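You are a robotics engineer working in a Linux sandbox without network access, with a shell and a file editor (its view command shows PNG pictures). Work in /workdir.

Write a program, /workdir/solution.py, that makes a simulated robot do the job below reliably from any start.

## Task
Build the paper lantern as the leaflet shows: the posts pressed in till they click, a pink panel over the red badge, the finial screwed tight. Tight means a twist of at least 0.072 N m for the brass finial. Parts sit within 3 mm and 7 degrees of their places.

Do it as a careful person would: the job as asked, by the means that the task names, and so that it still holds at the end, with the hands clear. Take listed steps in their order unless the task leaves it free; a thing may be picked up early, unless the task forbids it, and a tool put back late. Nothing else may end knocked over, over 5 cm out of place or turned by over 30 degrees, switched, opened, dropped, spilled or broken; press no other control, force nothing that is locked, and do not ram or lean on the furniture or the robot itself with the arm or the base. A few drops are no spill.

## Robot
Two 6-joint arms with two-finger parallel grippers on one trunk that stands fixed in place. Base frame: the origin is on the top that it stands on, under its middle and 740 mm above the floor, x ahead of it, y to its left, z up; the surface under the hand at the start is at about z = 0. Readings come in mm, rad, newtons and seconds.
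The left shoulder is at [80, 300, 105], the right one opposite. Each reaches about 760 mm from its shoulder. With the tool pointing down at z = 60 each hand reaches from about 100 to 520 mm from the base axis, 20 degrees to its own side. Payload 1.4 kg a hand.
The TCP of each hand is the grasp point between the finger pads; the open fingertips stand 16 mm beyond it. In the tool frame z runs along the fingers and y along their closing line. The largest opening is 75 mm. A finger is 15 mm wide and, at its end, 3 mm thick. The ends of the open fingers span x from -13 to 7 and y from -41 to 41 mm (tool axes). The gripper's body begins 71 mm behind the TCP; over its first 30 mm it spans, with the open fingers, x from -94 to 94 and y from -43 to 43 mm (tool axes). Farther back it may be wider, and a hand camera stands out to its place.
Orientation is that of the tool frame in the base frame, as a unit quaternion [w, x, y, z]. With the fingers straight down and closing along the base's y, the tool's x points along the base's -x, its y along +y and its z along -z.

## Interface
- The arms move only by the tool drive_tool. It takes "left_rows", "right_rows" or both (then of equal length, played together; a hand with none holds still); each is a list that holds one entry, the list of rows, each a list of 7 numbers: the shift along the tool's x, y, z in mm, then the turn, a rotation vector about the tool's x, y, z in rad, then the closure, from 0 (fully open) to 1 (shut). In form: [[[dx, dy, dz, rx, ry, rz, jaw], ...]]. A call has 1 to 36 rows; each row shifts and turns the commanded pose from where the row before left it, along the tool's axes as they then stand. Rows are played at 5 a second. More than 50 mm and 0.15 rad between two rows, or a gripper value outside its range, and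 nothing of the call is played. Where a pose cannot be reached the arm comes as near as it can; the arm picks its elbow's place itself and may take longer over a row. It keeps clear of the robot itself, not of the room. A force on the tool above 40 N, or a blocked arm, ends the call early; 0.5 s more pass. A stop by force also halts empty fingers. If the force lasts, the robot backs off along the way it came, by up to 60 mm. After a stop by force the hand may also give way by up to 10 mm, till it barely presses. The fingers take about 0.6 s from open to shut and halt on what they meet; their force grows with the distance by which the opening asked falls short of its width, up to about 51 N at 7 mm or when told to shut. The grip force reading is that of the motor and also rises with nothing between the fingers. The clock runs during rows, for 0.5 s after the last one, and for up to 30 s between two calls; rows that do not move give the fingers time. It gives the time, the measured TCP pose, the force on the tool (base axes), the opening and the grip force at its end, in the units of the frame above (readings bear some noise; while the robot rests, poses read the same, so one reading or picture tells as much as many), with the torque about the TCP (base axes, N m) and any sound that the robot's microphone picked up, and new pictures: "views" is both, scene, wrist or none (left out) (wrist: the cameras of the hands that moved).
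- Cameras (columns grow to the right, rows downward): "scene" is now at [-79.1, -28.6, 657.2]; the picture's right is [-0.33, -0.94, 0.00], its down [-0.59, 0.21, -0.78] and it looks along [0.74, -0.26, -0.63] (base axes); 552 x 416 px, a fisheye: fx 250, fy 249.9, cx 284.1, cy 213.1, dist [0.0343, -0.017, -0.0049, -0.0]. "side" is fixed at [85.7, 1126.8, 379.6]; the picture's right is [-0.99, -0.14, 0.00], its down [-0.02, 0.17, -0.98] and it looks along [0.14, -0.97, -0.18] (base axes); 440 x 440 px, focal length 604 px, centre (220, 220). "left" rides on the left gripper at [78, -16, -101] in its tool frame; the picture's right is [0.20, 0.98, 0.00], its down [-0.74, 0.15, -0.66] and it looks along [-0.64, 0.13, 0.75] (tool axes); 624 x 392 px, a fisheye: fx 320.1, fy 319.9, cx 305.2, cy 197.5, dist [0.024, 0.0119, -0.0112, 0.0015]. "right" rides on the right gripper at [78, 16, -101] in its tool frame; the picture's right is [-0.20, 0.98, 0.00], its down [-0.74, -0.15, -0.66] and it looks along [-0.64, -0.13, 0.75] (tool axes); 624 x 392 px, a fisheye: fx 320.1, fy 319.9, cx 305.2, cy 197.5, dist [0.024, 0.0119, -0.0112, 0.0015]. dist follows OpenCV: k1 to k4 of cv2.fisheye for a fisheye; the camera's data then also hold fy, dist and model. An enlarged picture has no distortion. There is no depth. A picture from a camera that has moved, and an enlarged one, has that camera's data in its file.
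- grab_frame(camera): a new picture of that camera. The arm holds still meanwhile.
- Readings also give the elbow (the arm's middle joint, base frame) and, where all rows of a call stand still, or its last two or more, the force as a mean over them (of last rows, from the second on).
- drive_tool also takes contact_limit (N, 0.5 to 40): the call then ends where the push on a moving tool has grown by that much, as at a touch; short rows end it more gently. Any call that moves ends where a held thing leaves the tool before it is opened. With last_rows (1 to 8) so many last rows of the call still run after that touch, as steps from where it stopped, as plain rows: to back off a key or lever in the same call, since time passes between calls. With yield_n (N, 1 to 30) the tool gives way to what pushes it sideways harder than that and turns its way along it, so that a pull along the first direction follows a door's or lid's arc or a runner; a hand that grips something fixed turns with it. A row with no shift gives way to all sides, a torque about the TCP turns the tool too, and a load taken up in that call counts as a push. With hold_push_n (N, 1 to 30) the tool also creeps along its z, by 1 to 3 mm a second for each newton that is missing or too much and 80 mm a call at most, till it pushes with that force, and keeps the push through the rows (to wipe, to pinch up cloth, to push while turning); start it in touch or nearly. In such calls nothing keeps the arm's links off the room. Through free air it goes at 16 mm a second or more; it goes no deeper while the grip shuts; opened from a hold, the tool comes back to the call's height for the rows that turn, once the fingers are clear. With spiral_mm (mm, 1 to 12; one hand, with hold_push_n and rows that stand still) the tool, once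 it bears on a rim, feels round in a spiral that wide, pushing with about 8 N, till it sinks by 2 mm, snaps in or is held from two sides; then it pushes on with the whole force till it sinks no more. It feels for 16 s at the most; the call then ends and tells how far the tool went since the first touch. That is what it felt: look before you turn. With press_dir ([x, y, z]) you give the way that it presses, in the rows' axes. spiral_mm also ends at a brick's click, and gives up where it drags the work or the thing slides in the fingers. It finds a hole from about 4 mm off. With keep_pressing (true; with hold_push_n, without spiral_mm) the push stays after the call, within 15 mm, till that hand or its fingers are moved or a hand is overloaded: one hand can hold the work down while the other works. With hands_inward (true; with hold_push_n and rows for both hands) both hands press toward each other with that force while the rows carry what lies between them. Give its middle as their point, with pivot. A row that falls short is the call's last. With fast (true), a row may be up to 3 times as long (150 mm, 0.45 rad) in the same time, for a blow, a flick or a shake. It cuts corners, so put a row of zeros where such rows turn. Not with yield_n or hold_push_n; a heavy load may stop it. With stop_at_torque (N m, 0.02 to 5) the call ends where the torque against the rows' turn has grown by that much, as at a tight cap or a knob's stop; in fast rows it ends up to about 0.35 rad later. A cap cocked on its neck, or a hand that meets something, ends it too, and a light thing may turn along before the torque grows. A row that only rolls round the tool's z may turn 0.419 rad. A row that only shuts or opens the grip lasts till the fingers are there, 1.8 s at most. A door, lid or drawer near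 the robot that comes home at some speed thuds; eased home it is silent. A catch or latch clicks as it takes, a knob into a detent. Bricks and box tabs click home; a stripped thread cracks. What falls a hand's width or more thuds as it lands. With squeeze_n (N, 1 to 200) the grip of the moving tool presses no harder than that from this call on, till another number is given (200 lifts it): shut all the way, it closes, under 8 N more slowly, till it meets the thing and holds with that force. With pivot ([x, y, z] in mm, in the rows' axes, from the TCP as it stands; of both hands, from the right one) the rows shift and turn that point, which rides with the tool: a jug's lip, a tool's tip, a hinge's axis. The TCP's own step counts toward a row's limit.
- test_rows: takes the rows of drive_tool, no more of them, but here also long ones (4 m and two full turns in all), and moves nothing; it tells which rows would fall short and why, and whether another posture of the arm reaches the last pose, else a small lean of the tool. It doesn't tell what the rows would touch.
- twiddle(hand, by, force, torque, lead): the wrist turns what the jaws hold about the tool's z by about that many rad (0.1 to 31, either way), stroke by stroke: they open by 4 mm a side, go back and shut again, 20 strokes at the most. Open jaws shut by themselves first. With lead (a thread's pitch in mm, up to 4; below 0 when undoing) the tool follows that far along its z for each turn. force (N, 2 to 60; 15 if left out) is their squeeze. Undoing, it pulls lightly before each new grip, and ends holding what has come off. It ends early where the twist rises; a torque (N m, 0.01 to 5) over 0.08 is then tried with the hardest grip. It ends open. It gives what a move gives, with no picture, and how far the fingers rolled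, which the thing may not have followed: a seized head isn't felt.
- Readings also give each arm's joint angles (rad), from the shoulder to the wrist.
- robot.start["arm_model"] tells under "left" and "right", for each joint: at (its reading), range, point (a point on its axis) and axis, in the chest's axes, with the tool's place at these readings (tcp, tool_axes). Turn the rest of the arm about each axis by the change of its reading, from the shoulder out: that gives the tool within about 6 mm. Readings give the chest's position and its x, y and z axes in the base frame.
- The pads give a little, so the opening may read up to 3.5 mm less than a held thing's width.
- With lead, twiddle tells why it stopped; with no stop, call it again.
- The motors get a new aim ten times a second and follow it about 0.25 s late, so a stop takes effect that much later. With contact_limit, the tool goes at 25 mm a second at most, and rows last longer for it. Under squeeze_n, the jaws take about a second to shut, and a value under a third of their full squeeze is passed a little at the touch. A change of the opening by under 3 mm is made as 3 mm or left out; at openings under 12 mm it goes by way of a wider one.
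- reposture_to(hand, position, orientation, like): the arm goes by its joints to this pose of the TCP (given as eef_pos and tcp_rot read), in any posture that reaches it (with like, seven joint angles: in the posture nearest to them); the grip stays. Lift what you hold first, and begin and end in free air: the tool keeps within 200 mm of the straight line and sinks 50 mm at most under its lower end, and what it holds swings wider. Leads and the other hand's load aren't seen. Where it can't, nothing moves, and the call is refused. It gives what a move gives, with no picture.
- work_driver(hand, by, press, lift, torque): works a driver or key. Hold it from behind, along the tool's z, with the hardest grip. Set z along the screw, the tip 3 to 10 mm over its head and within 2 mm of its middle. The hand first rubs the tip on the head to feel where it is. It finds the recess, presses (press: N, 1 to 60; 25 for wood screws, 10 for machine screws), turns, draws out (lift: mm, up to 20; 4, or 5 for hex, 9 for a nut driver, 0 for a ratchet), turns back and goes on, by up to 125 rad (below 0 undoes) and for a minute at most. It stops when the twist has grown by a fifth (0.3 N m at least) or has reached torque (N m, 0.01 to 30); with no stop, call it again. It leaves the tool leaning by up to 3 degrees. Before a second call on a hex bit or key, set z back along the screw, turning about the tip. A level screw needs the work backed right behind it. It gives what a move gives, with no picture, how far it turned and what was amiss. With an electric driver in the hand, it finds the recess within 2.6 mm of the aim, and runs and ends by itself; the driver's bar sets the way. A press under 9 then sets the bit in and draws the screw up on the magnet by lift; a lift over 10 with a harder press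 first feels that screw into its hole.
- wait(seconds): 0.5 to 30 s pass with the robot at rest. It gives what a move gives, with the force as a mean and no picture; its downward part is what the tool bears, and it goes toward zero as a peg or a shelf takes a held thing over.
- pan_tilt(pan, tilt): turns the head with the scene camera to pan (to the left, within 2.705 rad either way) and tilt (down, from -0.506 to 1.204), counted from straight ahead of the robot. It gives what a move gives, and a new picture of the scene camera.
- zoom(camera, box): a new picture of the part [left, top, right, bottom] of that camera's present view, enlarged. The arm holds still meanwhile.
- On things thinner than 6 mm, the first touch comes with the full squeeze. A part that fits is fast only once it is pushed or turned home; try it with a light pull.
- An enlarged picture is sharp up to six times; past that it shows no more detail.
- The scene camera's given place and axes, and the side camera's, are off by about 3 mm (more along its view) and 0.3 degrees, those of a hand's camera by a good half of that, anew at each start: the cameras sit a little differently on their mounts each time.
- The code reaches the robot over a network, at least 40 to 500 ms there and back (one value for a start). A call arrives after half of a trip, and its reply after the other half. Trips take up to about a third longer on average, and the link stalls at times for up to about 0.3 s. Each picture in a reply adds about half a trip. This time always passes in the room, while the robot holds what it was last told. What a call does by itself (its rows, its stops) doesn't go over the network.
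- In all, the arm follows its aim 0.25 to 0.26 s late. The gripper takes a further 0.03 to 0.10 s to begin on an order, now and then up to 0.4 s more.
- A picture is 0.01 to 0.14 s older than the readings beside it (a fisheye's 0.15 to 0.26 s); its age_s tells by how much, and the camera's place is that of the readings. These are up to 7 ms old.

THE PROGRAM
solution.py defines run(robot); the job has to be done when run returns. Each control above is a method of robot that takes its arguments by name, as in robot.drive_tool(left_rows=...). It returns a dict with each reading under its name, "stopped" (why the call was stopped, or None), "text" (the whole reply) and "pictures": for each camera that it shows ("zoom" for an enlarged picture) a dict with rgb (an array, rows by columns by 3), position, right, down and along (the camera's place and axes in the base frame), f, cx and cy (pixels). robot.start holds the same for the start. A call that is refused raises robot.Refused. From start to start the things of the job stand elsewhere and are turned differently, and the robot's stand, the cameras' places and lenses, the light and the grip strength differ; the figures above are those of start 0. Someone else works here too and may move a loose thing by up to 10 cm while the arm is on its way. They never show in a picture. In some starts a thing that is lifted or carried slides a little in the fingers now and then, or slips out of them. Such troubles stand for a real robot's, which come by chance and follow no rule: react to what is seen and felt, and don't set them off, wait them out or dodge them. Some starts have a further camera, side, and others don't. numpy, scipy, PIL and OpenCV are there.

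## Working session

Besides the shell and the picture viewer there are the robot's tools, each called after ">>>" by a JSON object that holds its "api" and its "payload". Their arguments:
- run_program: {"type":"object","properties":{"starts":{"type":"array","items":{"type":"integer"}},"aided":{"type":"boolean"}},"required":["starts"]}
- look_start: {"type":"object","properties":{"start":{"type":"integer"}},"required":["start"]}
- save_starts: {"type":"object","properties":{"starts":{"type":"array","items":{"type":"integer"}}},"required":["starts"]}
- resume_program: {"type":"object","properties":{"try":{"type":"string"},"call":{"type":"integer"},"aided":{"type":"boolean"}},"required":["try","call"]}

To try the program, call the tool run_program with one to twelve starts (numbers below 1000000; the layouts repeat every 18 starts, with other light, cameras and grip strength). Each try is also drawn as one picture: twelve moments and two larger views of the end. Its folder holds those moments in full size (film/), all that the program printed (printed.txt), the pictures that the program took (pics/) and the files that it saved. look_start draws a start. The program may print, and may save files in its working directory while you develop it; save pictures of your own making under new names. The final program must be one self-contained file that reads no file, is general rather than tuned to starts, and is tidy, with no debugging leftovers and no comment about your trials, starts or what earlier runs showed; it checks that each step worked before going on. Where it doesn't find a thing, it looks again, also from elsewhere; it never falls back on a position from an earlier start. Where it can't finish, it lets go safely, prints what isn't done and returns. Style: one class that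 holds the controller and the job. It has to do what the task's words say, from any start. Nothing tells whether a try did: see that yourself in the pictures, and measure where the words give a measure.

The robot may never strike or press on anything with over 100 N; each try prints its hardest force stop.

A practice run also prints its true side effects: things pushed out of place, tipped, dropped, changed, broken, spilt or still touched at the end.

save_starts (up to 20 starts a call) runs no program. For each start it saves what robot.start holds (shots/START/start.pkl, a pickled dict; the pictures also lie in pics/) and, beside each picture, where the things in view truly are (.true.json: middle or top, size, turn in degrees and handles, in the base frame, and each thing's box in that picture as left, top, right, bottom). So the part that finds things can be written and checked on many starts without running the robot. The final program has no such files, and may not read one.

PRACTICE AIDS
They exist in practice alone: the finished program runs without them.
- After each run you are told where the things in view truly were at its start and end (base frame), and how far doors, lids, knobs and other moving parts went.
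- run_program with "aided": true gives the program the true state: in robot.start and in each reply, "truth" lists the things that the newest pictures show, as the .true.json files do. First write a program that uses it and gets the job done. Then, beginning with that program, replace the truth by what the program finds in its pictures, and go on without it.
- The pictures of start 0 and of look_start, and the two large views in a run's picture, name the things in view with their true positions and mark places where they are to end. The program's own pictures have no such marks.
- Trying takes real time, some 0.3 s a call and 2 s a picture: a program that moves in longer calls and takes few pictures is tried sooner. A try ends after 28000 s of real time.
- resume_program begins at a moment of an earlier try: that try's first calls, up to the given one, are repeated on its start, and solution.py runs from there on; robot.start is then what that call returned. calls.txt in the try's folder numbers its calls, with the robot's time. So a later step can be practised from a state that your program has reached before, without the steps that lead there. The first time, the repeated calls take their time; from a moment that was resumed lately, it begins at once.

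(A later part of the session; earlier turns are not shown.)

```bash
cd /workdir && ls && wc -l src/*.py && cat build.sh
```

```text
arm0.py
build.sh
c1.py
c2.py
c3.py
c4.py
c5.py
c6.py
c7.py
c8.py
dev.py
devlib.py
ex1.py
ex2.py
ex3.py
ex4.py
ex5.py
ex6.py
lib0.py
m1.py
mk.py
mont.py
old
p1.py
p2.py
pics
runs
shots
solution.py
src
start0
t10.py
t11.py
t12.py
t13.py
t14.py
t3.py
t4.py
t5.py
t6.py
t7.py
t8.py
t9.py
tmp
vis.py
  103 src/a_geometry.py
  122 src/b_arm.py
  180 src/c_parts.py
  225 src/d_vision.py
  156 src/e_core.py
   79 src/f_see.py
  168 src/g_move.py
   69 src/h_plan.py
   68 src/i_hand.py
   94 src/j_place.py
  160 src/k_find.py
 1424 total
#!/bin/bash
# build.sh [dev-tail]  : concatenates the sources
cd /workdir
python - "$@" <<'PY'
import glob,sys
s=''
for f in sorted(glob.glob('src/[a-y]_*.py')):
    t=open(f).read().strip('\n')
    s+=('' if not s else '\n\n' if t.startswith(' ') else '\n\n\n')+t
for f in (['devlib.py']+sys.argv[1:] if sys.argv[1:] else ['src/z_run.py']):s+='\n\n\n'+open(f).read().strip('\n')
open('solution.py','w').write(s+'\n');compile(s,'solution.py','exec')
PY
```

```bash
cd /workdir && cat src/a_geometry.py src/b_arm.py src/c_parts.py
```

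```text
"""Builds the paper lantern of the leaflet with two soft arms.

Lengths are in mm, angles in rad, poses are 4x4 matrices. The parts are found by
fitting their outlines to the pictures. One Kalman filter holds the parts' poses
together with the errors of the arms and the cameras.
"""
from types import SimpleNamespace as Record

import cv2
import numpy as np
from scipy.sparse.csgraph import dijkstra
from scipy.spatial import ConvexHull
from scipy.spatial.transform import Rotation

DEG = np.pi / 180
UP = np.array([0., 0., 1.])
CORNERS = [(1, 1), (-1, 1), (-1, -1), (1, -1)]


# ---------------------------------------------------------------- poses

def pose(place=(0, 0, 0), turn=(0, 0, 0)):
    """The pose with this place and this rotation vector."""
    T = np.eye(4)
    T[:3, :3] = cv2.Rodrigues(np.array(turn, float))[0]
    T[:3, 3] = place
    return T


def spin(axis, angle):
    """Turns about the x, y or z axis (0, 1, 2), for any array of angles."""
    i, j = (axis + 1) % 3, (axis + 2) % 3
    T = np.zeros(np.shape(angle) + (4, 4))
    T[..., axis, axis] = T[..., 3, 3] = 1
    T[..., i, i] = T[..., j, j] = np.cos(angle)
    T[..., j, i] = np.sin(angle)
    T[..., i, j] = -np.sin(angle)
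    return T


def turns(count):
    """So many equal turns about z."""
    return spin(2, np.arange(count) * 2 * np.pi / count)


def raised(height):
    return pose((0, 0, height))


def inv(T):
    return np.linalg.inv(T)


def apply(T, points):
    return np.asarray(points, float) @ np.swapaxes(T[..., :3, :3], -1, -2) + (
        T[..., None, :3, 3] if T.ndim > 2 else T[:3, 3])


def nudge(x):
    return pose(x[:3], x[3:])


def gap(A, B):
    """The shift and rotation vector that lead from A to B, in A's axes."""
    D = inv(A) @ B
    return np.r_[D[:3, 3], Rotation.from_matrix(D[:3, :3]).as_rotvec()]


def adjoint(T):
    """Takes a small nudge in T's axes to a twist about the origin of T's parent."""
    R = T[:3, :3]
    return np.block([[R, np.cross(T[:3, 3], R.T).T], [np.zeros((3, 3)), R]])


def between(A, B, share):
    return A @ nudge(gap(A, B) * share)


def length(v):
    return np.linalg.norm(v, axis=-1)


def unit(v):
    return v / np.maximum(length(v), 1e-9)[..., None]


def heading(T):
    return np.arctan2(T[1, 0], T[0, 0])


def lean(T):
    return np.arccos(np.clip(T[2, 2], -1, 1))


def wrap(angle, period=2 * np.pi):
    return (angle + period / 2) % period - period / 2


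def tool_turn(azimuth, tilt):
    """Fingers closing level, pointing down and tilted toward the azimuth."""
    return spin(2, azimuth) @ spin(1, np.pi - tilt)


# ---------------------------------------------------------------- the arms

ARM_FOOT = {'left': pose((60, 300, 0)), 'right': pose((60, -300, 0))}
CHAIN = [(2, raised(0)), (1, pose((20, 0, 105))), (1, raised(264)),
         (1, pose((-60, 0, 245))), (0, raised(74)), (2, raised(0))]
FLANGE_TO_TCP = pose((44, 0, 166.25))
JOINT_LOW = np.array([-2.3, -1.5, 0.4, -1.53, -1.45, -2.05])
JOINT_HIGH = np.array([2.3, 2.0, 3.0, 1.53, 1.45, 2.05])
LINK_WEIGHTS = [(1, 1.47, (0, 0, 132)), (2, .98, (-54, 0, 121)), (3, .47, (-54, 0, 58)),
                (4, .4, (0, 0, 3)), (5, .75, (0, 0, 70))]
JOINT_PLAY = np.array([2.8, 0, 0, 0, 1.5, .7]) * 1e-3
JOINT_SAG = np.array([0, .55, 1.8, 4.5, 18, 0]) * 1e-3      # rad per N m
JOINT_LAG = np.array([4, 8, 8.5, 8, 8, 6]) * 1e-3           # what friction takes of a command
JOINT_STIFFNESS = np.array([60, 60, 60, 10, 10, 10])        # N m per rad
LENS = {'left': np.array([78., -16, -101]), 'right': np.array([78., 16, -101])}


def links(foot, q):
    """The frames of the six links and of the tool, for any array of postures."""
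    T, frames = foot, []
    for k, (axis, offset) in enumerate(CHAIN):
        T = T @ offset @ spin(axis, q[..., k])
        frames.append(T)
    return frames + [T @ FLANGE_TO_TCP]


def tool_at(foot, q):
    return links(foot, q)[-1]


def joints_for(foot, T):
    """The posture for each tool pose, NaN where it is out of reach."""
    T = inv(foot) @ T
    wrist = (T @ inv(FLANGE_TO_TCP))[..., :3, 3]
    swing = np.arctan2(wrist[..., 1], wrist[..., 0])
    R = spin(2, -swing) @ T
    across = -np.arcsin(np.clip(R[..., 1, 2], -1, 1))
    pitch = wrap(np.arctan2(R[..., 0, 2], R[..., 2, 2]) - 2) + 2
    R = spin(0, -across) @ spin(1, -pitch) @ R
    out = length(wrist[..., :2]) - 20 - 74 * np.sin(pitch)
    high = wrist[..., 2] - 105 - 74 * np.cos(pitch)
    upper, lower = 264, np.hypot(245, 60)
    cosine = (out ** 2 + high ** 2 - upper ** 2 - lower ** 2) / (2 * upper * lower)
    bend = np.arccos(np.where(abs(cosine) < 1, cosine, np.nan))
    shoulder = np.arctan2(out, high) - np.arctan2(
        lower * np.sin(bend), upper + lower * np.cos(bend))
    elbow = bend + np.arctan2(60, 245)
    return np.stack([swing, shoulder, elbow, pitch - shoulder - elbow, across,
                     np.arctan2(R[..., 1, 0], R[..., 0, 0])], -1)


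def joint_room(q):
    """How far each posture is from the nearest joint limit."""
    return np.nan_to_num(np.minimum(q - JOINT_LOW, JOINT_HIGH - q).min(-1), nan=-1)


def joint_twists(foot, q):
    """For each joint, the twist (as in adjoint) that its turn gives the tool."""
    return np.array([adjoint(T)[:, 3 + axis] for T, (axis, _) in zip(links(foot, q), CHAIN)]).T


def weight_torques(q):
    """The torque in N m that the arm's own weight puts on each joint."""
    frames = links(np.eye(4), q)
    torques, mass, moment = np.zeros(np.shape(q)), 0, 0
    for k, kilos, middle in LINK_WEIGHTS[::-1]:
        T = frames[k]
        mass += kilos
        moment = moment + kilos * (T[..., :3, :3] @ middle + T[..., :3, 3])
        torque = np.cross(moment - mass * T[..., :3, 3], -9.81e-3 * UP)
        torques[..., k] = (torque * T[..., :3, CHAIN[k][0]]).sum(-1)
    return torques


LINK_BALLS = [
    np.array([(0, 0, 45, 55), (20, 0, 105, 58)]),
    np.linspace((0, 0, 50, 40), (0, 0, 264, 46), 6),
    np.r_[np.linspace((-55, 0, 25, 50), (-60, 0, 200, 36), 6), [(-60, 0, 245, 44)],
          [(x, y, 0, 42) for x in (0, -45) for y in (-22, 22)]],
    np.array([(-25, 0, 35, 38), (-62, 0, 74, 36), (-25, 0, 74, 34)]),
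    np.linspace((0, 0, 0, 34), (0, 0, 62, 33), 4),
]
HAND_BULK = np.array([(-44, 0, -60, 75), (-10, 0, -15, 50), (30, 0, -115, 25), (85, 0, -110, 38)])


def finger_outline(z):
    """From x, to x and thickness of a finger at this z of the tool."""
    stations = [-58, -45, -25, 0, 16]
    return (np.interp(z, stations, [-90, -68, -42, -15, -4]),
            np.interp(z, stations, [8, 8, 7, 6, 5]),
            np.interp(z, stations, [26, 21, 12, 6, 3]))


def hand_balls(side, opening):
    """Balls (x, y, z, radius) in the tool frame that cover the gripper."""
    balls = [(x, y, -75, 12) for x in np.linspace(-84, 0, 6) for y in np.linspace(-34, 34, 5)]
    balls += [(*(LENS[side] + (10, 0, -10)), 19)]
    balls += list(np.linspace((-5, 0, -120, 8), (65, LENS[side][1], -112, 8), 5))
    for z in (14.5, 11, 7, 2, -4, -11, -19, -28, -38, -50):
        back, front, thick = finger_outline(z)
        r = thick / 2
        for x in np.linspace(back + r, front - r, 3 + int((front - back) / 25)):
            balls += [(x, sign * (opening / 2 + r), z, r) for sign in (-1, 1)]
    return np.array(balls)


def body_balls(foot, q, hand):
    """Middles (postures, balls, 3) and radii of the balls that cover an arm."""
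    frames = links(foot, np.atleast_2d(q))
    groups = list(zip(frames, LINK_BALLS)) + [(frames[-1], hand)]
    return (np.concatenate([apply(T, balls[:, :3]) for T, balls in groups], 1),
            np.concatenate([balls[:, 3] for _, balls in groups]))


def distance_to_block(points, T, half):
    excess = abs(apply(inv(T), points)) - half
    return length(np.maximum(excess, 0)) + np.minimum(excess.max(-1), 0)


SLACK = np.array([1.6, .7, .7, .9, 1., .8]) * 1e-3          # what stays unknown after a move


# ---------------------------------------------------------------- the parts' shapes

def box(x0, x1, y0, y1, z0, z1):
    return [(x, y, z) for x in (x0, x1) for y in (y0, y1) for z in (z0, z1)]


def ring(radius, z, x=0, y=0, sides=24):
    return [(x + radius * np.cos(a), y + radius * np.sin(a), z)
            for a in np.arange(sides) * 2 * np.pi / sides]


def square(half, z, x=0, y=0):
    return [(x + half * a, y + half * b, z) for a, b in CORNERS]


def lathe(*profile, sides=24):
    return [p for radius, z in profile for p in ring(radius, z, sides=sides)]


def fourfold(points):
    return [apply(spin(2, k * np.pi / 2), points) for k in range(4)]


def make_shape(solids, marks=(), step=1.5):
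    """A union of convex solids, with points along its edges and its flat marks."""
    planes, edges = [], []
    for k, corners in enumerate(solids):
        hull = ConvexHull(np.array(corners, float))
        planes.append(np.unique(hull.equations.round(5), axis=0))
        for i, triangle in enumerate(hull.simplices):
            for c, j in enumerate(hull.neighbors[i]):
                n1, n2 = hull.equations[i, :3], hull.equations[j, :3]
                if j > i and n1 @ n2 < 0.9999:
                    edges.append((*hull.points[np.delete(triangle, c)], n1, n2, k))
    for corners, normal in marks:
        corners = np.array(corners, float)
        edges += [(a, b, normal, normal, -1) for a, b in zip(corners, np.roll(corners, -1, 0))]
    rows = []
    for a, b, n1, n2, k in edges:
        n = max(1, round(length(b - a) / step))
        rows += [np.r_[a + (b - a) * (i + .5) / n, unit(b - a), n1, n2, k, length(b - a) / n]
                 for i in range(n)]
    rows = np.array(rows)
    for k, faces in enumerate(planes):
        buried = (rows[:, :3] @ faces[:, :3].T + faces[:, 3]).max(1) < 0.03
        rows = rows[~(buried & (rows[:, 12] != k) & (rows[:, 12] >= 0))]
    corners = np.concatenate(solids)
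    low, high = corners.min(0), corners.max(0)
    return Record(points=rows[:, :3], tangent=rows[:, 3:6], n1=rows[:, 6:9], n2=rows[:, 9:12],
                  mark=rows[:, 12] < 0, step=rows[:, 13], planes=planes, solids=solids,
                  middle=(low + high) / 2, half=(high - low) / 2)


def block(x, y, z0, z1, at=(0, 0)):
    """A box for keeping clear of: its pose and its half sizes."""
    return pose((*at, (z0 + z1) / 2)), np.array([x, y, (z1 - z0) / 2])


def fill_with_balls(blocks):
    balls = []
    for T, half in blocks:
        pitch = np.clip(half.min(), 7, 12)
        spans = [np.linspace(-1, 1, int(np.ceil(h / pitch))) * max(h - pitch * .7, 0) for h in half]
        middles = apply(T, np.stack(np.meshgrid(*spans), -1).reshape(-1, 3))
        balls.append(np.c_[middles, np.full(len(middles), min(pitch, half.min() + 2))])
    return np.concatenate(balls)


RACK_PLACES = (-105, -35, 35, 105)


def make_kinds():
    """Each kind of part: its shape with z up from its foot, its bulk and its symmetry."""
    def kind(shape, blocks, ways):
        return Record(shape=shape, blocks=blocks, balls=fill_with_balls(blocks), ways=ways)

    column = [(x, y, z) for z, inner in ((10, 1.8), (117, 1.8), (122, 4.2))
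              for x in (inner, 9) for y in (inner, 9)]
    frame_side = [(x * a, a, z) for a in (34, 54) for x in (-1, 1) for z in (0, 8)]
    arch = [(27 * np.cos(a), 76 + 27 * np.sin(a)) for a in np.linspace(0, np.pi, 13)]
    arch += [(-27, 8), (27, 8)]
    kit = [box(-150, 150, -48, 192, 0, 8)]
    for x in RACK_PLACES:
        kit += [box(x - 9, x + 9, -9, 9, 22, 134), box(x + 1, x + 3, 74.5, 149.5, 26, 118)]
    eaves = fourfold([(58.5, -58.5, 4.9), (58.5, 58.5, 4.9)])
    return {
        'kit': kind(make_shape(kit, step=3), [block(150, 120, 0, 141, (0, 72))], 1),
        'base': kind(make_shape(
            [box(-56, 56, -56, 56, 0, 26)],
            [(square(5.36, 26, 43 * a, 43 * b), UP) for a, b in CORNERS] + [(ring(20.15, 26), UP)]),
            [block(56, 56, 0, 26)], 1),
        'light': kind(make_shape(
            [lathe((18, 0), (19, 1), (19, 26), (18.6, 26.8), (17.8, 27.2), sides=32),
             lathe((2.7, 27.2), (5.1, 35.3), (.6, 47), sides=12)], step=1),
            [block(18, 18, 0, 27), block(5, 5, 27, 47)], 24),
        'post': kind(make_shape(
            fourfold(column) + [box(-4, 4, -4, 4, 10, 122), square(4, 0) + square(5, 1) + square(5, 10),
                                lathe((4, 122), (4, 126.5), (2.6, 129), sides=12)], step=1),
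            [block(9, 9, 0, 122), block(4, 4, 122, 129)], 4),
        'panel': kind(make_shape(
            [box(-37.5, 37.5, -1, 1, 0, 110)],
            [([(x, y, z) for x, z in arch], (0, y, 0)) for y in (-1, 1)], step=2),
            [block(37.5, 1, 0, 110)], 2),
        'frame': kind(make_shape(
            fourfold(frame_side) + [box(-34, 34, -8, 8, 0, 19.4),
                                    lathe((3, 19.4), (3, 60), (1.8, 62), sides=12)],
            [(ring(4.9, 8, 43 * a, 43 * b, 16), UP) for a, b in CORNERS]),
            [block(54, 10, 0, 8, (0, y)) for y in (-44, 44)]
            + [block(10, 34, 0, 8, (x, 0)) for x in (-44, 44)]
            + [block(34, 8, 0, 19.4), block(3, 3, 19.4, 62)], 2),
        'roof': kind(make_shape(
            [square(58.5, 0) + square(58.5, 7.6) + square(14, 41), square(13.8, 40) + square(13.8, 51)],
            [(ring(4, 51, sides=16), UP)] + [(e, unit(e.mean(0) * [1, 1, 0])) for e in eaves]),
            [block(58.5, 58.5, 0, 11), block(45, 45, 11, 21), block(30, 30, 21, 32),
             block(13.8, 13.8, 32, 51)], 4),
        'finial': kind(make_shape(
            [lathe((12, 0), (12, 12), (5.1, 15)),
             lathe((5.1, 15), (6.7, 18.5), (7.5, 20.5), (6.7, 24), (2, 30))],
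            [(ring(3.2, 0, sides=16), -UP)], step=.8),
            [block(11, 11, 0, 13), block(7, 7, 13, 30)], 24),
    }


def looks(tints, radius, spot, stances, high, lean):
    """How a loose part is found.

    tints: the low and high ends of its colours; radius: how far these spread round a spot of
    its frame; stances: the height of that spot, a lean and headings in degrees; high and
    lean: how far it may be off these.
    """
    poses = [raised(z) @ spin(2, angle * DEG) @ spin(1, tip * DEG) @ pose(-np.array(spot))
             for z, tip, angles in stances for angle in angles]
    return Record(tints=tints, radius=radius, height=stances[0][0], stances=np.array(poses),
                  doubt=np.array([5, 5, high, lean, lean, .08]))


GREY = [(-.3, .12, .15), (1.3, .36, .42)]
PINK = [(-1, -.6, .14), (.5, -.1, .6)]
GREEN = [(-1, .27, -.12), (.5, .58, .17)]
RED = [(-1.6, -1.4, -.2), (.6, -.2, .7)]
BROWN = [(-1.8, -.2, .1), (-.15, .16, .34)]
TEAL = [(-1.2, .58, .15), (.7, 1.2, .55)]
BRASS = [(-2.2, -.4, -1.8), (1, .3, -.24)]
LOOKS = {
    'base': looks([GREY], 50, (0, 0, 24), [(24, 0, range(0, 90, 6))], .3, .003),
    'kit': looks([PINK, GREEN], 110, (0, 112, 80), [(80, 0, range(0, 360, 4))], .3, .003),
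    'frame': looks([BROWN], 50, (0, 0, 8), [(13, 0, range(0, 180, 6))], 4, .04),
    'roof': looks([TEAL], 50, (0, 0, 20), [(25, 0, range(0, 90, 6))], 4, .03),
    'light': looks([GREY], 17, (0, 0, 20), [(24, 0, [0]), (25, 17, range(0, 360, 45))], 4, .1),
    'finial': looks([BRASS], 12, (0, 0, 11), [(16, 90, range(0, 360, 15)), (15, 0, [0])], 4, .08),
}


def holding(spots, sides, tilts, opening, width, squeeze, lift, entry, within, press=0,
            leeway=((0, 0),), back=50, free=2):
    """How a kind of part is handled.

    spots: ways to grip it, best first: a height on its axis, the x and z in the tool frame
    where that point then lies, and how far over its seat it is let go; sides: from how many
    sides; tilts: the best, least and most tilt of the tool in degrees; opening: of the jaws
    round it; width: what they then read; squeeze: in N; lift: what frees it from where it
    stands; entry: how far over its seat it first meets the lantern; within: how well it is
    aimed; press: with how many N it is set down; leeway: heights over its seat and the
    degrees it may lean there; back: how far the hand stands back before and after; free: the
    least room round the fingers.
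    """
    return Record(**locals())


HOLDS = {
    'light': holding([(20, 0, 9, 1.5)], 24, (8, -8, 44), 58, 37, 20, 30, 12, 1.2, free=0),
    'post': holding([(z, 0, 0, 0) for z in (88, 98, 108)], 4, (8, -8, 56), 40, 17, 200, 28, 10, .9),
    'panel': holding([(110, -9, -12, 3), (110, -16, -25, 5), (110, -22, -37, 10), (110, -28, -48, 19)],
                     2, (20, -4, 64), 24, 2, 20, 32, 112, 1.3,
                     leeway=((20, 0), (60, 1.5), (80, 3), (97, 6), (118, 13))),
    'frame': holding([(38, 0, 3, 0)], 24, (12, -8, 48), 30, 5, 200, 25, 7, 1.2, press=3),
    'roof': holding([(46, 0, 11, 0)], 4, (16, 0, 56), 48, 27, 200, 25, 60, 1.2, press=3,
                    leeway=((14, 0), (66, 8)), back=35),
}
HOVER = 6
```

```bash
cd /workdir && cat src/d_vision.py src/e_core.py src/f_see.py
```

```text
# ---------------------------------------------------------------- outlines in pictures

def camera_pose(picture):
    axes = np.array([picture['right'], picture['down'], picture['along']]).T
    return pose(picture['position'], Rotation.from_matrix(axes).as_rotvec())


def project(picture, points):
    """The pixels of points given in the camera's frame."""
    if 'dist' in picture:
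        radius = np.maximum(length(points[..., :2]), 1e-9)
        angle = np.arctan2(radius, points[..., 2])
        scale = angle * np.polyval([*picture['dist'][::-1], 1], np.minimum(angle ** 2, 2)) / radius
    else:
        scale = 1 / np.maximum(points[..., 2], 1e-3)
    focal = [picture['f'], picture.get('fy', picture['f'])]
    return points[..., :2] * scale[..., None] * focal + [picture['cx'] - .5, picture['cy'] - .5]


def in_picture(picture, pixels, border=3):
    size = np.array(picture['rgb'].shape[1::-1])
    return ((pixels > border) & (pixels < size - 1 - border)).all(-1)


def behind_shape(points, shape, T, margin):
    """Which points of the camera's frame the shape at pose T hides."""
    eye = inv(T)[:3, 3]
    rays = apply(inv(T), points) - eye
    hidden = np.zeros(len(points), bool)
    for faces in shape.planes:
        slope = rays @ faces[:, :3].T
        slope = np.where(abs(slope) < 1e-9, 1e-9, slope)
        cross = -(faces[:, :3] @ eye + faces[:, 3] - margin) / slope
        enter = np.where(slope < 0, cross, 0).max(1, initial=0)
        hidden |= enter < np.where(slope > 0, cross, 1).min(1, initial=1)
    return hidden


def behind_balls(points, middles, radii):
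    """Which points of the camera's frame the balls hide."""
    along = unit(points) @ middles.T
    aside = (middles ** 2).sum(1) - along ** 2
    return ((aside < radii ** 2) & (along > 0) & (along < length(points)[:, None] + radii / 2)).any(1)


def outline(picture, shape, T, hides, most=400):
    """The points of the shape's outline and creases that the picture should show."""
    sight = unit(inv(T)[:3, 3] - shape.points)
    a, b = (sight * shape.n1).sum(1), (sight * shape.n2).sum(1)
    rim = a * b < 0
    crease = (np.minimum(a, b) > 0.12) & (((shape.n1 * shape.n2).sum(1) < 0.8) | shape.mark)
    index = np.flatnonzero(rim | crease)
    index = index[in_picture(picture, project(picture, apply(T, shape.points[index])))]
    stride = max(1, len(index) // most)
    index = index[::stride]
    points = apply(T, shape.points[index])
    free = ~behind_shape(points, shape, T, -0.15) & ~hides(points)
    index, points = index[free], points[free]
    pixels = project(picture, points)

    def in_pixels(direction):
        return (project(picture, points + 0.1 * direction[index] @ T[:3, :3].T) - pixels) * 10

    along = in_pixels(shape.tangent)
    normal = unit(along[:, ::-1] * [1, -1])
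    normal[(normal * in_pixels(shape.n1 + shape.n2)).sum(1) < 0] *= -1
    return Record(points=shape.points[index], pixels=pixels, normal=normal, rim=rim[index],
                  firm=rim[index] | shape.mark[index],
                  size=length(along) * shape.step[index] * stride)


def smoothed(picture):
    if 'smooth' not in picture:
        picture['smooth'] = cv2.GaussianBlur(
            np.sqrt(picture['rgb'].astype(np.float32) + 4) * 16, (0, 0), 0.8)
    return picture['smooth']


def edge_offsets(picture, line, reach):
    """For each outline point, how far off the likeliest edge lies, and its strength."""
    steps = np.arange(-reach - 2, reach + 2.25, 0.5)
    tangent = line.normal[:, ::-1] * [-1, 1]
    profile = 0
    for aside in (-1.5, 0, 1.5):
        at = ((line.pixels + aside * tangent)[:, None]
              + steps[:, None] * line.normal[:, None]).astype(np.float32)
        profile += cv2.remap(smoothed(picture), at[..., 0], at[..., 1], cv2.INTER_LINEAR,
                             borderMode=cv2.BORDER_REPLICATE) / 3
    slope = length(profile[:, 4:] - profile[:, :-4]) / 2
    before, here, after, steps = slope[:, :-2], slope[:, 1:-1], slope[:, 2:], steps[3:-3]
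    merit = ((here >= before) & (here > after)) * here / (here + 6) * np.exp(-(steps / reach) ** 2)
    best = np.arange(len(merit)), merit.argmax(1)
    bend = np.minimum(before[best] - 2 * here[best] + after[best], -1e-6)
    offset = steps[best[1]] + 0.25 * np.clip((before[best] - after[best]) / bend, -2, 2)
    return offset, here[best] * (merit[best] > 0)


def pixel_slopes(picture, T, points):
    """How the points' pixels move with a nudge of the pose: (points, 2, 6)."""
    pixels = project(picture, apply(T, points))
    return np.stack([(project(picture, apply(T @ nudge(x), points)) - pixels) / x.sum()
                     for x in np.diag([.02] * 3 + [2e-4] * 3)], -1)


def best_shift(picture, line, reach):
    """The shift in pixels that lays the outline on the most edges, and how well it then lies."""
    coarse = max(1, int(reach / 25))
    slopes = picture.setdefault('slopes', {})
    if coarse not in slopes:
        image = cv2.resize(cv2.GaussianBlur(smoothed(picture), (0, 0), .6 * coarse + .4), None,
                           fx=1 / coarse, fy=1 / coarse, interpolation=cv2.INTER_AREA)
        slopes[coarse] = [
            np.pad(cv2.Sobel(image, cv2.CV_32F, *way) / 8, ((54, 54), (54, 54), (0, 0)))
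            for way in ((1, 0), (0, 1))]
    dx, dy = slopes[coarse]
    r, merit, total = int(reach / coarse) + 1, 0, 0
    for i in np.linspace(0, len(line.pixels) - 1, min(150, len(line.pixels))).astype(int):
        x, y = np.round((line.pixels[i] + .5) / coarse - .5).astype(int) + 54
        window = np.s_[y - r:y + r + 1, x - r:x + r + 1]
        slope = length(dx[window] * line.normal[i, 0] + dy[window] * line.normal[i, 1])
        merit += slope / (slope + 6) * line.size[i]
        total += line.size[i]
    shift = np.array(np.unravel_index(merit.argmax(), merit.shape))[::-1] - r
    return shift * coarse, merit.max() / total


def slide_onto_edges(picture, shape, T, spread, hides, reach):
    """Moves a pose within its spread so that its outline shifts onto the most edges."""
    line = outline(picture, shape, T, hides)
    if len(line.size) < 12:
        return T, 0
    slope = pixel_slopes(picture, T, line.points).mean(0)
    shift, merit = best_shift(picture, line, min(reach, 200))
    return T @ nudge(spread @ slope.T @ np.linalg.solve(slope @ spread @ slope.T, shift)), merit


def fit_from(picture, shape, T, expected, spread, hides, reaches):
    """Pulls the outline at pose T onto the edges. Returns None if too little of it shows."""
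    prior = np.zeros((7, 7))
    prior[:6, :6] = inv(spread)
    prior[6, 6] = 1 / (0.2 + 0.08 * picture['f'] / length(T[:3, 3])) ** 2
    for reach in reaches:
        line = outline(picture, shape, T, hides)
        if len(line.size) < 12:
            return None
        offset, strength = edge_offsets(picture, line, reach)
        J = np.c_[np.einsum('ni,nik->nk', line.normal, pixel_slopes(picture, T, line.points)),
                  line.rim]
        trust = np.minimum(line.size, 12) / 6 * (strength / (strength + 4)) ** 2 * (strength > 1)
        x, away = np.zeros(7), np.r_[gap(expected, T), 0]
        for k in range(6):
            weight = trust / (1 + ((offset - J @ x) / max(.5, reach / (2 + k))) ** 2) ** 2
            H = J.T @ (J * weight[:, None])
            x = np.linalg.solve(H + prior, J.T @ (weight * offset) - prior @ away)
        T = T @ nudge(x[:6])
    miss = offset - J @ x
    pull = J.T @ (weight * miss) - prior[6] * x[6]
    H[6, 6] += prior[6, 6]
    swell = H[:6, 6] / H[6, 6]
    counted = line.size * np.where(line.firm, 1, .3)
    matched = np.exp(-miss ** 2) * np.clip(strength / 2 - .4, 0, 1)
    return Record(T=T, information=H[:6, :6] - np.outer(swell, H[6, :6]),
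                  pull=pull[:6] - swell * pull[6], score=counted @ matched / counted.sum(),
                  shown=counted.sum(), line=line, miss=miss)


def fit_outline(picture, shape, expected, spread, hides, tries=6):
    """The best fit of the shape near its expected pose in the camera's frame."""
    line = outline(picture, shape, expected, hides)
    if len(line.size) < 12:
        return None
    slopes = pixel_slopes(picture, expected, line.points)
    doubt = np.sqrt(np.einsum('nik,kl,nil->n', slopes, spread, slopes).mean())
    reaches = [r for r in (14, 9, 6) if r < 3 * doubt + 3] + [4, 2.5, 2]
    draws = np.random.default_rng(0).multivariate_normal(np.zeros(6), spread, tries)
    draws[0] = 0
    best = None
    for k, draw in enumerate(draws):
        T = expected @ nudge(draw)
        if doubt > 5 or k:
            T = slide_onto_edges(picture, shape, T, spread, hides, 2.5 * doubt + 3)[0]
        fit = fit_from(picture, shape, T, expected, spread, hides, reaches)
        if fit:
            away = gap(expected, fit.T)
            fit.surprise = away @ np.linalg.solve(spread, away)
            fit.merit = fit.score - 0.004 * fit.surprise
            if not best or fit.merit > best.merit:
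                best = fit
        if best and best.merit > 0.88 - 0.02 * k:
            break
    return best




def tints_of(picture):
    """The log of brightness, green over red and blue over green, less those of the table's wood."""
    if 'tints' not in picture:
        logs = np.log(cv2.GaussianBlur(picture['rgb'].astype(np.float32), (0, 0), 1) + 4)
        image = logs @ np.array([[1 / 3, -1, 0], [1 / 3, 1, -1], [1 / 3, 0, 1]])
        samples, wood = image[::4, ::4].reshape(-1, 3), np.array([4.7, -.28, -.35])
        for _ in range(3):
            near = samples[(abs(samples - wood) < [1, .16, .16]).all(1)]
            wood = np.median(near, 0) if len(near) > 200 else wood
        picture['tints'] = (image - wood).astype(np.float32)
    return picture['tints']


def tinted(picture, pixels, tints):
    """Which of the pixels lie between the low and the high end of one of the tints."""
    shown = in_picture(picture, pixels)
    x, y = np.moveaxis(np.round(pixels * shown[..., None]).astype(int), -1, 0)
    tint = tints_of(picture)[y, x]
    return shown & np.any([((tint > low) & (tint < high)).all(-1) for low, high in tints], 0)


def suited(picture, kind):
    """The picture in which to fit a part: brass shows by its colour, not its gleam and shadow."""
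    if kind != 'finial':
        return picture
    if 'brass' not in picture:
        image = np.dstack([np.clip(tints_of(picture)[..., 2], -.5, .1) * 100,
                           np.minimum(smoothed(picture)[..., 2], 170) * .2, 0 * smoothed(picture)[..., 0]])
        picture['brass'] = {**picture, 'smooth': image, 'slopes': {}}
    return picture['brass']
# ---------------------------------------------------------------- the controller and the job

class Setback(Exception):
    """A step did not go as planned."""


class LanternBuilder:

    def __init__(self, robot):
        self.robot = robot
        self.random = np.random.default_rng(1)
        self.kinds = make_kinds()
        self.covariance = np.zeros((0, 0))
        self.nodes, self.parts, self.arms = {}, {}, {}
        self.racks = []
        self.right_bound, self.left_bound = -430, None
        self.badge_seen, self.heard = False, ''
        start = robot.start
        self.wide_view = start['pictures']['scene']
        self.head = camera_pose(self.wide_view)
        self.add_node('scene', 'head', np.eye(4), [3, 3, 4, .006, .006, .006])
        for side in ARM_FOOT:
            self.add_arm(side, start)

    # ------------------------------------------------------------ what is where

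    def add_states(self, deviations):
        n = len(self.covariance)
        self.covariance = np.pad(self.covariance, (0, len(deviations)))
        self.covariance[n:, n:] = np.diag(np.square(deviations))
        return slice(n, n + len(deviations))

    def add_node(self, name, parent, local, deviations):
        self.nodes[name] = Record(name=name, parent=parent, local=local,
                                  states=self.add_states(deviations))
        return self.nodes[name]

    def add_arm(self, side, start):
        """An arm truly stands off its readings by its foot, joint offsets, sag and slack."""
        read = self.read_pose(start, side)
        mount = inv(read) @ camera_pose(start['pictures'][side])
        arm = self.arms[side] = Record(
            side=side, aim=read, q=joints_for(ARM_FOOT[side], read), mount=mount,
            width=start[side + '_width'], jaw=1 - min(start[side + '_width'] / 75, 1),
            force=np.zeros(3), load=None, way=np.zeros(6), trim=np.zeros(6), missed=np.zeros(6),
            calibrated=False,
            offset=np.zeros(6), sag=JOINT_SAG.copy(), slack=np.zeros(6),
            foot=self.add_node(side + ' foot', None, ARM_FOOT[side], [10, 10, 10, .01, .025, .005]),
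            offset_states=self.add_states([.03, .025, .025, .05, .035, .045]),
            sag_states=self.add_states(JOINT_SAG * .4 + 2e-4),
            slack_states=self.add_states(SLACK))
        self.add_node(side + ' camera', side, mount, [1.5, 1.5, 2, .004, .004, .004])
        read_q = arm.q
        for swing in (-.8, 0, .8):
            for rest in ((0, 1.8, 1.3), (.7, 1.1, 1.1)):
                arm.q = np.array([swing, *rest, 0, 0])
                T, twists = self.frame(side)
                error = gap(T, tool_at(ARM_FOOT[side], arm.q))
                trust = np.diag([1 / 12 ** 2] * 3 + [0] * 3)
                self.correct(adjoint(inv(T)) @ twists, trust, trust @ error)
        arm.q = read_q

    @staticmethod
    def read_pose(reply, side):
        w, x, y, z = reply[side + '_tcp_rot']
        return pose(reply[side + '_eef_pos'], Rotation.from_quat([x, y, z, w]).as_rotvec())

    @staticmethod
    def misreading(arm, q):
        return arm.offset + arm.sag * weight_torques(q)

    def posture(self, arm):
        return arm.q + self.misreading(arm, arm.q) + arm.slack

    def where(self, name):
        if name is None:
            return np.eye(4)
        if name == 'head':
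            return self.head
        if name in self.arms:
            return tool_at(self.arms[name].foot.local, self.posture(self.arms[name]))
        return self.where(self.nodes[name].parent) @ self.nodes[name].local

    def frame(self, name):
        """The pose of a hand, camera or part, and its twist for each state's error."""
        T = self.where(name)
        if name in (None, 'head'):
            return T, np.zeros((6, len(self.covariance)))
        if name in self.arms:
            arm = self.arms[name]
            twists = self.frame(arm.foot.name)[1]
            joints = joint_twists(arm.foot.local, self.posture(arm))
            twists[:, arm.offset_states] = twists[:, arm.slack_states] = joints
            twists[:, arm.sag_states] = joints * weight_torques(arm.q)
        else:
            twists = self.frame(self.nodes[name].parent)[1]
            twists[:, self.nodes[name].states] = adjoint(T)
        return T, twists

    def relation(self, seer, name):
        """The pose of one thing in another's frame, and its nudge for each state's error."""
        (A, seer_twists), (B, twists) = self.frame(seer), self.frame(name)
        return inv(A) @ B, adjoint(inv(B)) @ (twists - seer_twists)

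    def correct(self, slopes, information, pull):
        """The Kalman step for a measurement in information form."""
        cross = self.covariance @ slopes.T
        gain = cross @ inv(np.eye(len(pull)) + information @ slopes @ cross)
        self.covariance -= gain @ information @ cross.T
        self.covariance = (self.covariance + self.covariance.T) / 2
        step = gain @ pull
        for node in self.nodes.values():
            node.local = node.local @ nudge(step[node.states])
        for arm in self.arms.values():
            arm.offset = arm.offset + step[arm.offset_states]
            arm.sag = arm.sag + step[arm.sag_states]
            arm.slack = arm.slack + step[arm.slack_states]

    def doubt(self, node, deviations, axes=np.eye(4)):
        """Adds doubt to a node's pose; the deviations are in the given frame of its parent."""
        A = adjoint(inv(node.local) @ axes)
        self.covariance[node.states, node.states] += A @ np.diag(np.square(deviations)) @ A.T

    def attach(self, node, parent, local, deviations, axes=None):
        """Starts a node's pose afresh. Its doubt is in the parent's axes unless given."""
        node.parent, node.local = parent, local
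        self.covariance[node.states] = self.covariance[:, node.states] = 0
        self.doubt(node, deviations, pose(local[:3, 3]) if axes is None else axes)

    def add_part(self, name, kind, local, deviations, parent=None):
        part = self.nodes.get(name) or self.add_node(name, parent, local, np.zeros(6))
        part.kind, part.sort, part.buried, part.seat = kind, kind, -20, None
        self.parts[name] = part
        self.attach(part, parent, local, deviations)
        return part

    def take_posture(self, arm, read):
        """Takes a new reading. The joints' play takes up the first of any move."""
        q = joints_for(ARM_FOOT[arm.side], read)
        moved, arm.q = q - arm.q, q
        keep = np.exp(-max(abs(moved).max() - .0015, 0) / np.where(JOINT_PLAY > 0, .012, .4))
        arm.slack = np.where(JOINT_PLAY > 0, np.clip(arm.slack - moved, -JOINT_PLAY - 1e-3 * keep,
                                                     JOINT_PLAY + 1e-3 * keep), arm.slack * keep)
        self.covariance[arm.slack_states] *= keep[:, None]
        self.covariance[:, arm.slack_states] *= keep
        self.covariance[arm.slack_states, arm.slack_states] += np.diag((1 - keep ** 2) * SLACK ** 2)

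    def take(self, reply):
        for side, arm in self.arms.items():
            if side + '_eef_pos' in reply:
                self.take_posture(arm, self.read_pose(reply, side))
                arm.width = reply[side + '_width']
                arm.force = np.array(reply.get(side + '_mean force', reply[side + '_contact_force']))
        self.heard += reply['text']
        return reply

    # ------------------------------------------------------------ looking

    def turn_head(self, point):
        ahead = point - self.head[:3, 3]
        reply = self.robot.pan_tilt(pan=float(np.arctan2(ahead[1], ahead[0])),
                                    tilt=float(min(np.arctan2(-ahead[2], length(ahead[:2])), 1.2)))
        self.wide_view = self.take(reply)['pictures']['scene']

    def snap(self, camera, point=None, radius=0):
        """A picture from a hand, or from the head and then enlarged round a point."""
        if camera == 'scene':
            if unit(apply(inv(camera_pose(self.wide_view)), point))[2] < np.cos(.5):
                self.turn_head(point)
            seen = apply(inv(camera_pose(self.wide_view)), point)
            size = np.array(self.wide_view['rgb'].shape[1::-1])
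            half = np.clip(self.wide_view['f'] * radius / length(seen), size[0] / 14, size[1] / 2 - 1)
            middle = np.clip(project(self.wide_view, seen), half, size - half)
            corners = [int(v) for v in (*(middle - half), *(middle + half))]
            picture = self.robot.zoom(camera=camera, box=corners)['pictures']['zoom']
            picture['node'] = 'scene'
        else:
            picture = self.take(self.robot.grab_frame(camera=camera))['pictures'][camera]
            picture['node'] = camera + ' camera'
            self.take_posture(self.arms[camera], camera_pose(picture) @ inv(self.arms[camera].mount))
        return self.recall(picture)

    def recall(self, picture):
        """Takes the head to be turned as it was for this picture."""
        if picture['node'] == 'scene':
            self.head = camera_pose(picture)
        return picture

    def hider(self, camera, name):
        """A test for which points of the camera's frame are hidden by all but the named part."""
        C = self.where(camera)
        balls = []
        for side, arm in self.arms.items():
            middles, radii = body_balls(arm.foot.local, self.posture(arm), hand_balls(side, arm.width))
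            middles = apply(inv(C), middles[0])
            outside = length(middles) > radii + 12
            balls.append((middles[outside], radii[outside] + (2.5 if arm.calibrated else 8)))
        middles, radii = (np.concatenate(v) for v in zip(*balls))
        others = [(self.kinds[part.kind].shape, inv(C) @ self.where(part.name))
                  for part in self.parts.values() if part.name != name]
        buried = self.parts[name].buried if name in self.parts else -20

        def hides(points):
            hidden = behind_balls(points, middles, radii) | (apply(C, points)[:, 2] < buried - 1)
            for shape, T in others:
                if behind_balls(points, apply(T, [shape.middle]), length(shape.half[None]) * 2).any():
                    hidden |= behind_shape(points, shape, T, 0.6)
            return hidden
        return hides

    def measure(self, picture, name, least=0.55, tries=5):
        """Fits a part in the picture and, if it is there, corrects the whole estimate.

        Returns whether it is there, or None if the picture cannot tell.
        """
        kind = self.parts[name].kind
        expected, slopes = self.relation(picture['node'], name)
        floor = np.diag(np.square([.08, .08, .08, .0012, .0012, .0012]))
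        spread = slopes @ self.covariance @ slopes.T + 4 * floor
        fit = fit_outline(suited(picture, kind), self.kinds[kind].shape, expected, spread,
                          self.hider(picture['node'], name), tries)
        if not fit or fit.shown < 90:
            return None
        if fit.score < least or fit.surprise > 60:
            return False
        away = gap(expected, fit.T)
        floor += np.diag(np.square(.04 * np.repeat(length(away.reshape(2, 3)), 3)))
        soften = inv(np.eye(6) + fit.information @ floor)
        self.correct(slopes, soften @ fit.information, soften @ (fit.pull + fit.information @ away))
        return True

    def middle(self, name):
        return apply(self.where(name), self.kinds[self.parts[name].kind].shape.middle)
```

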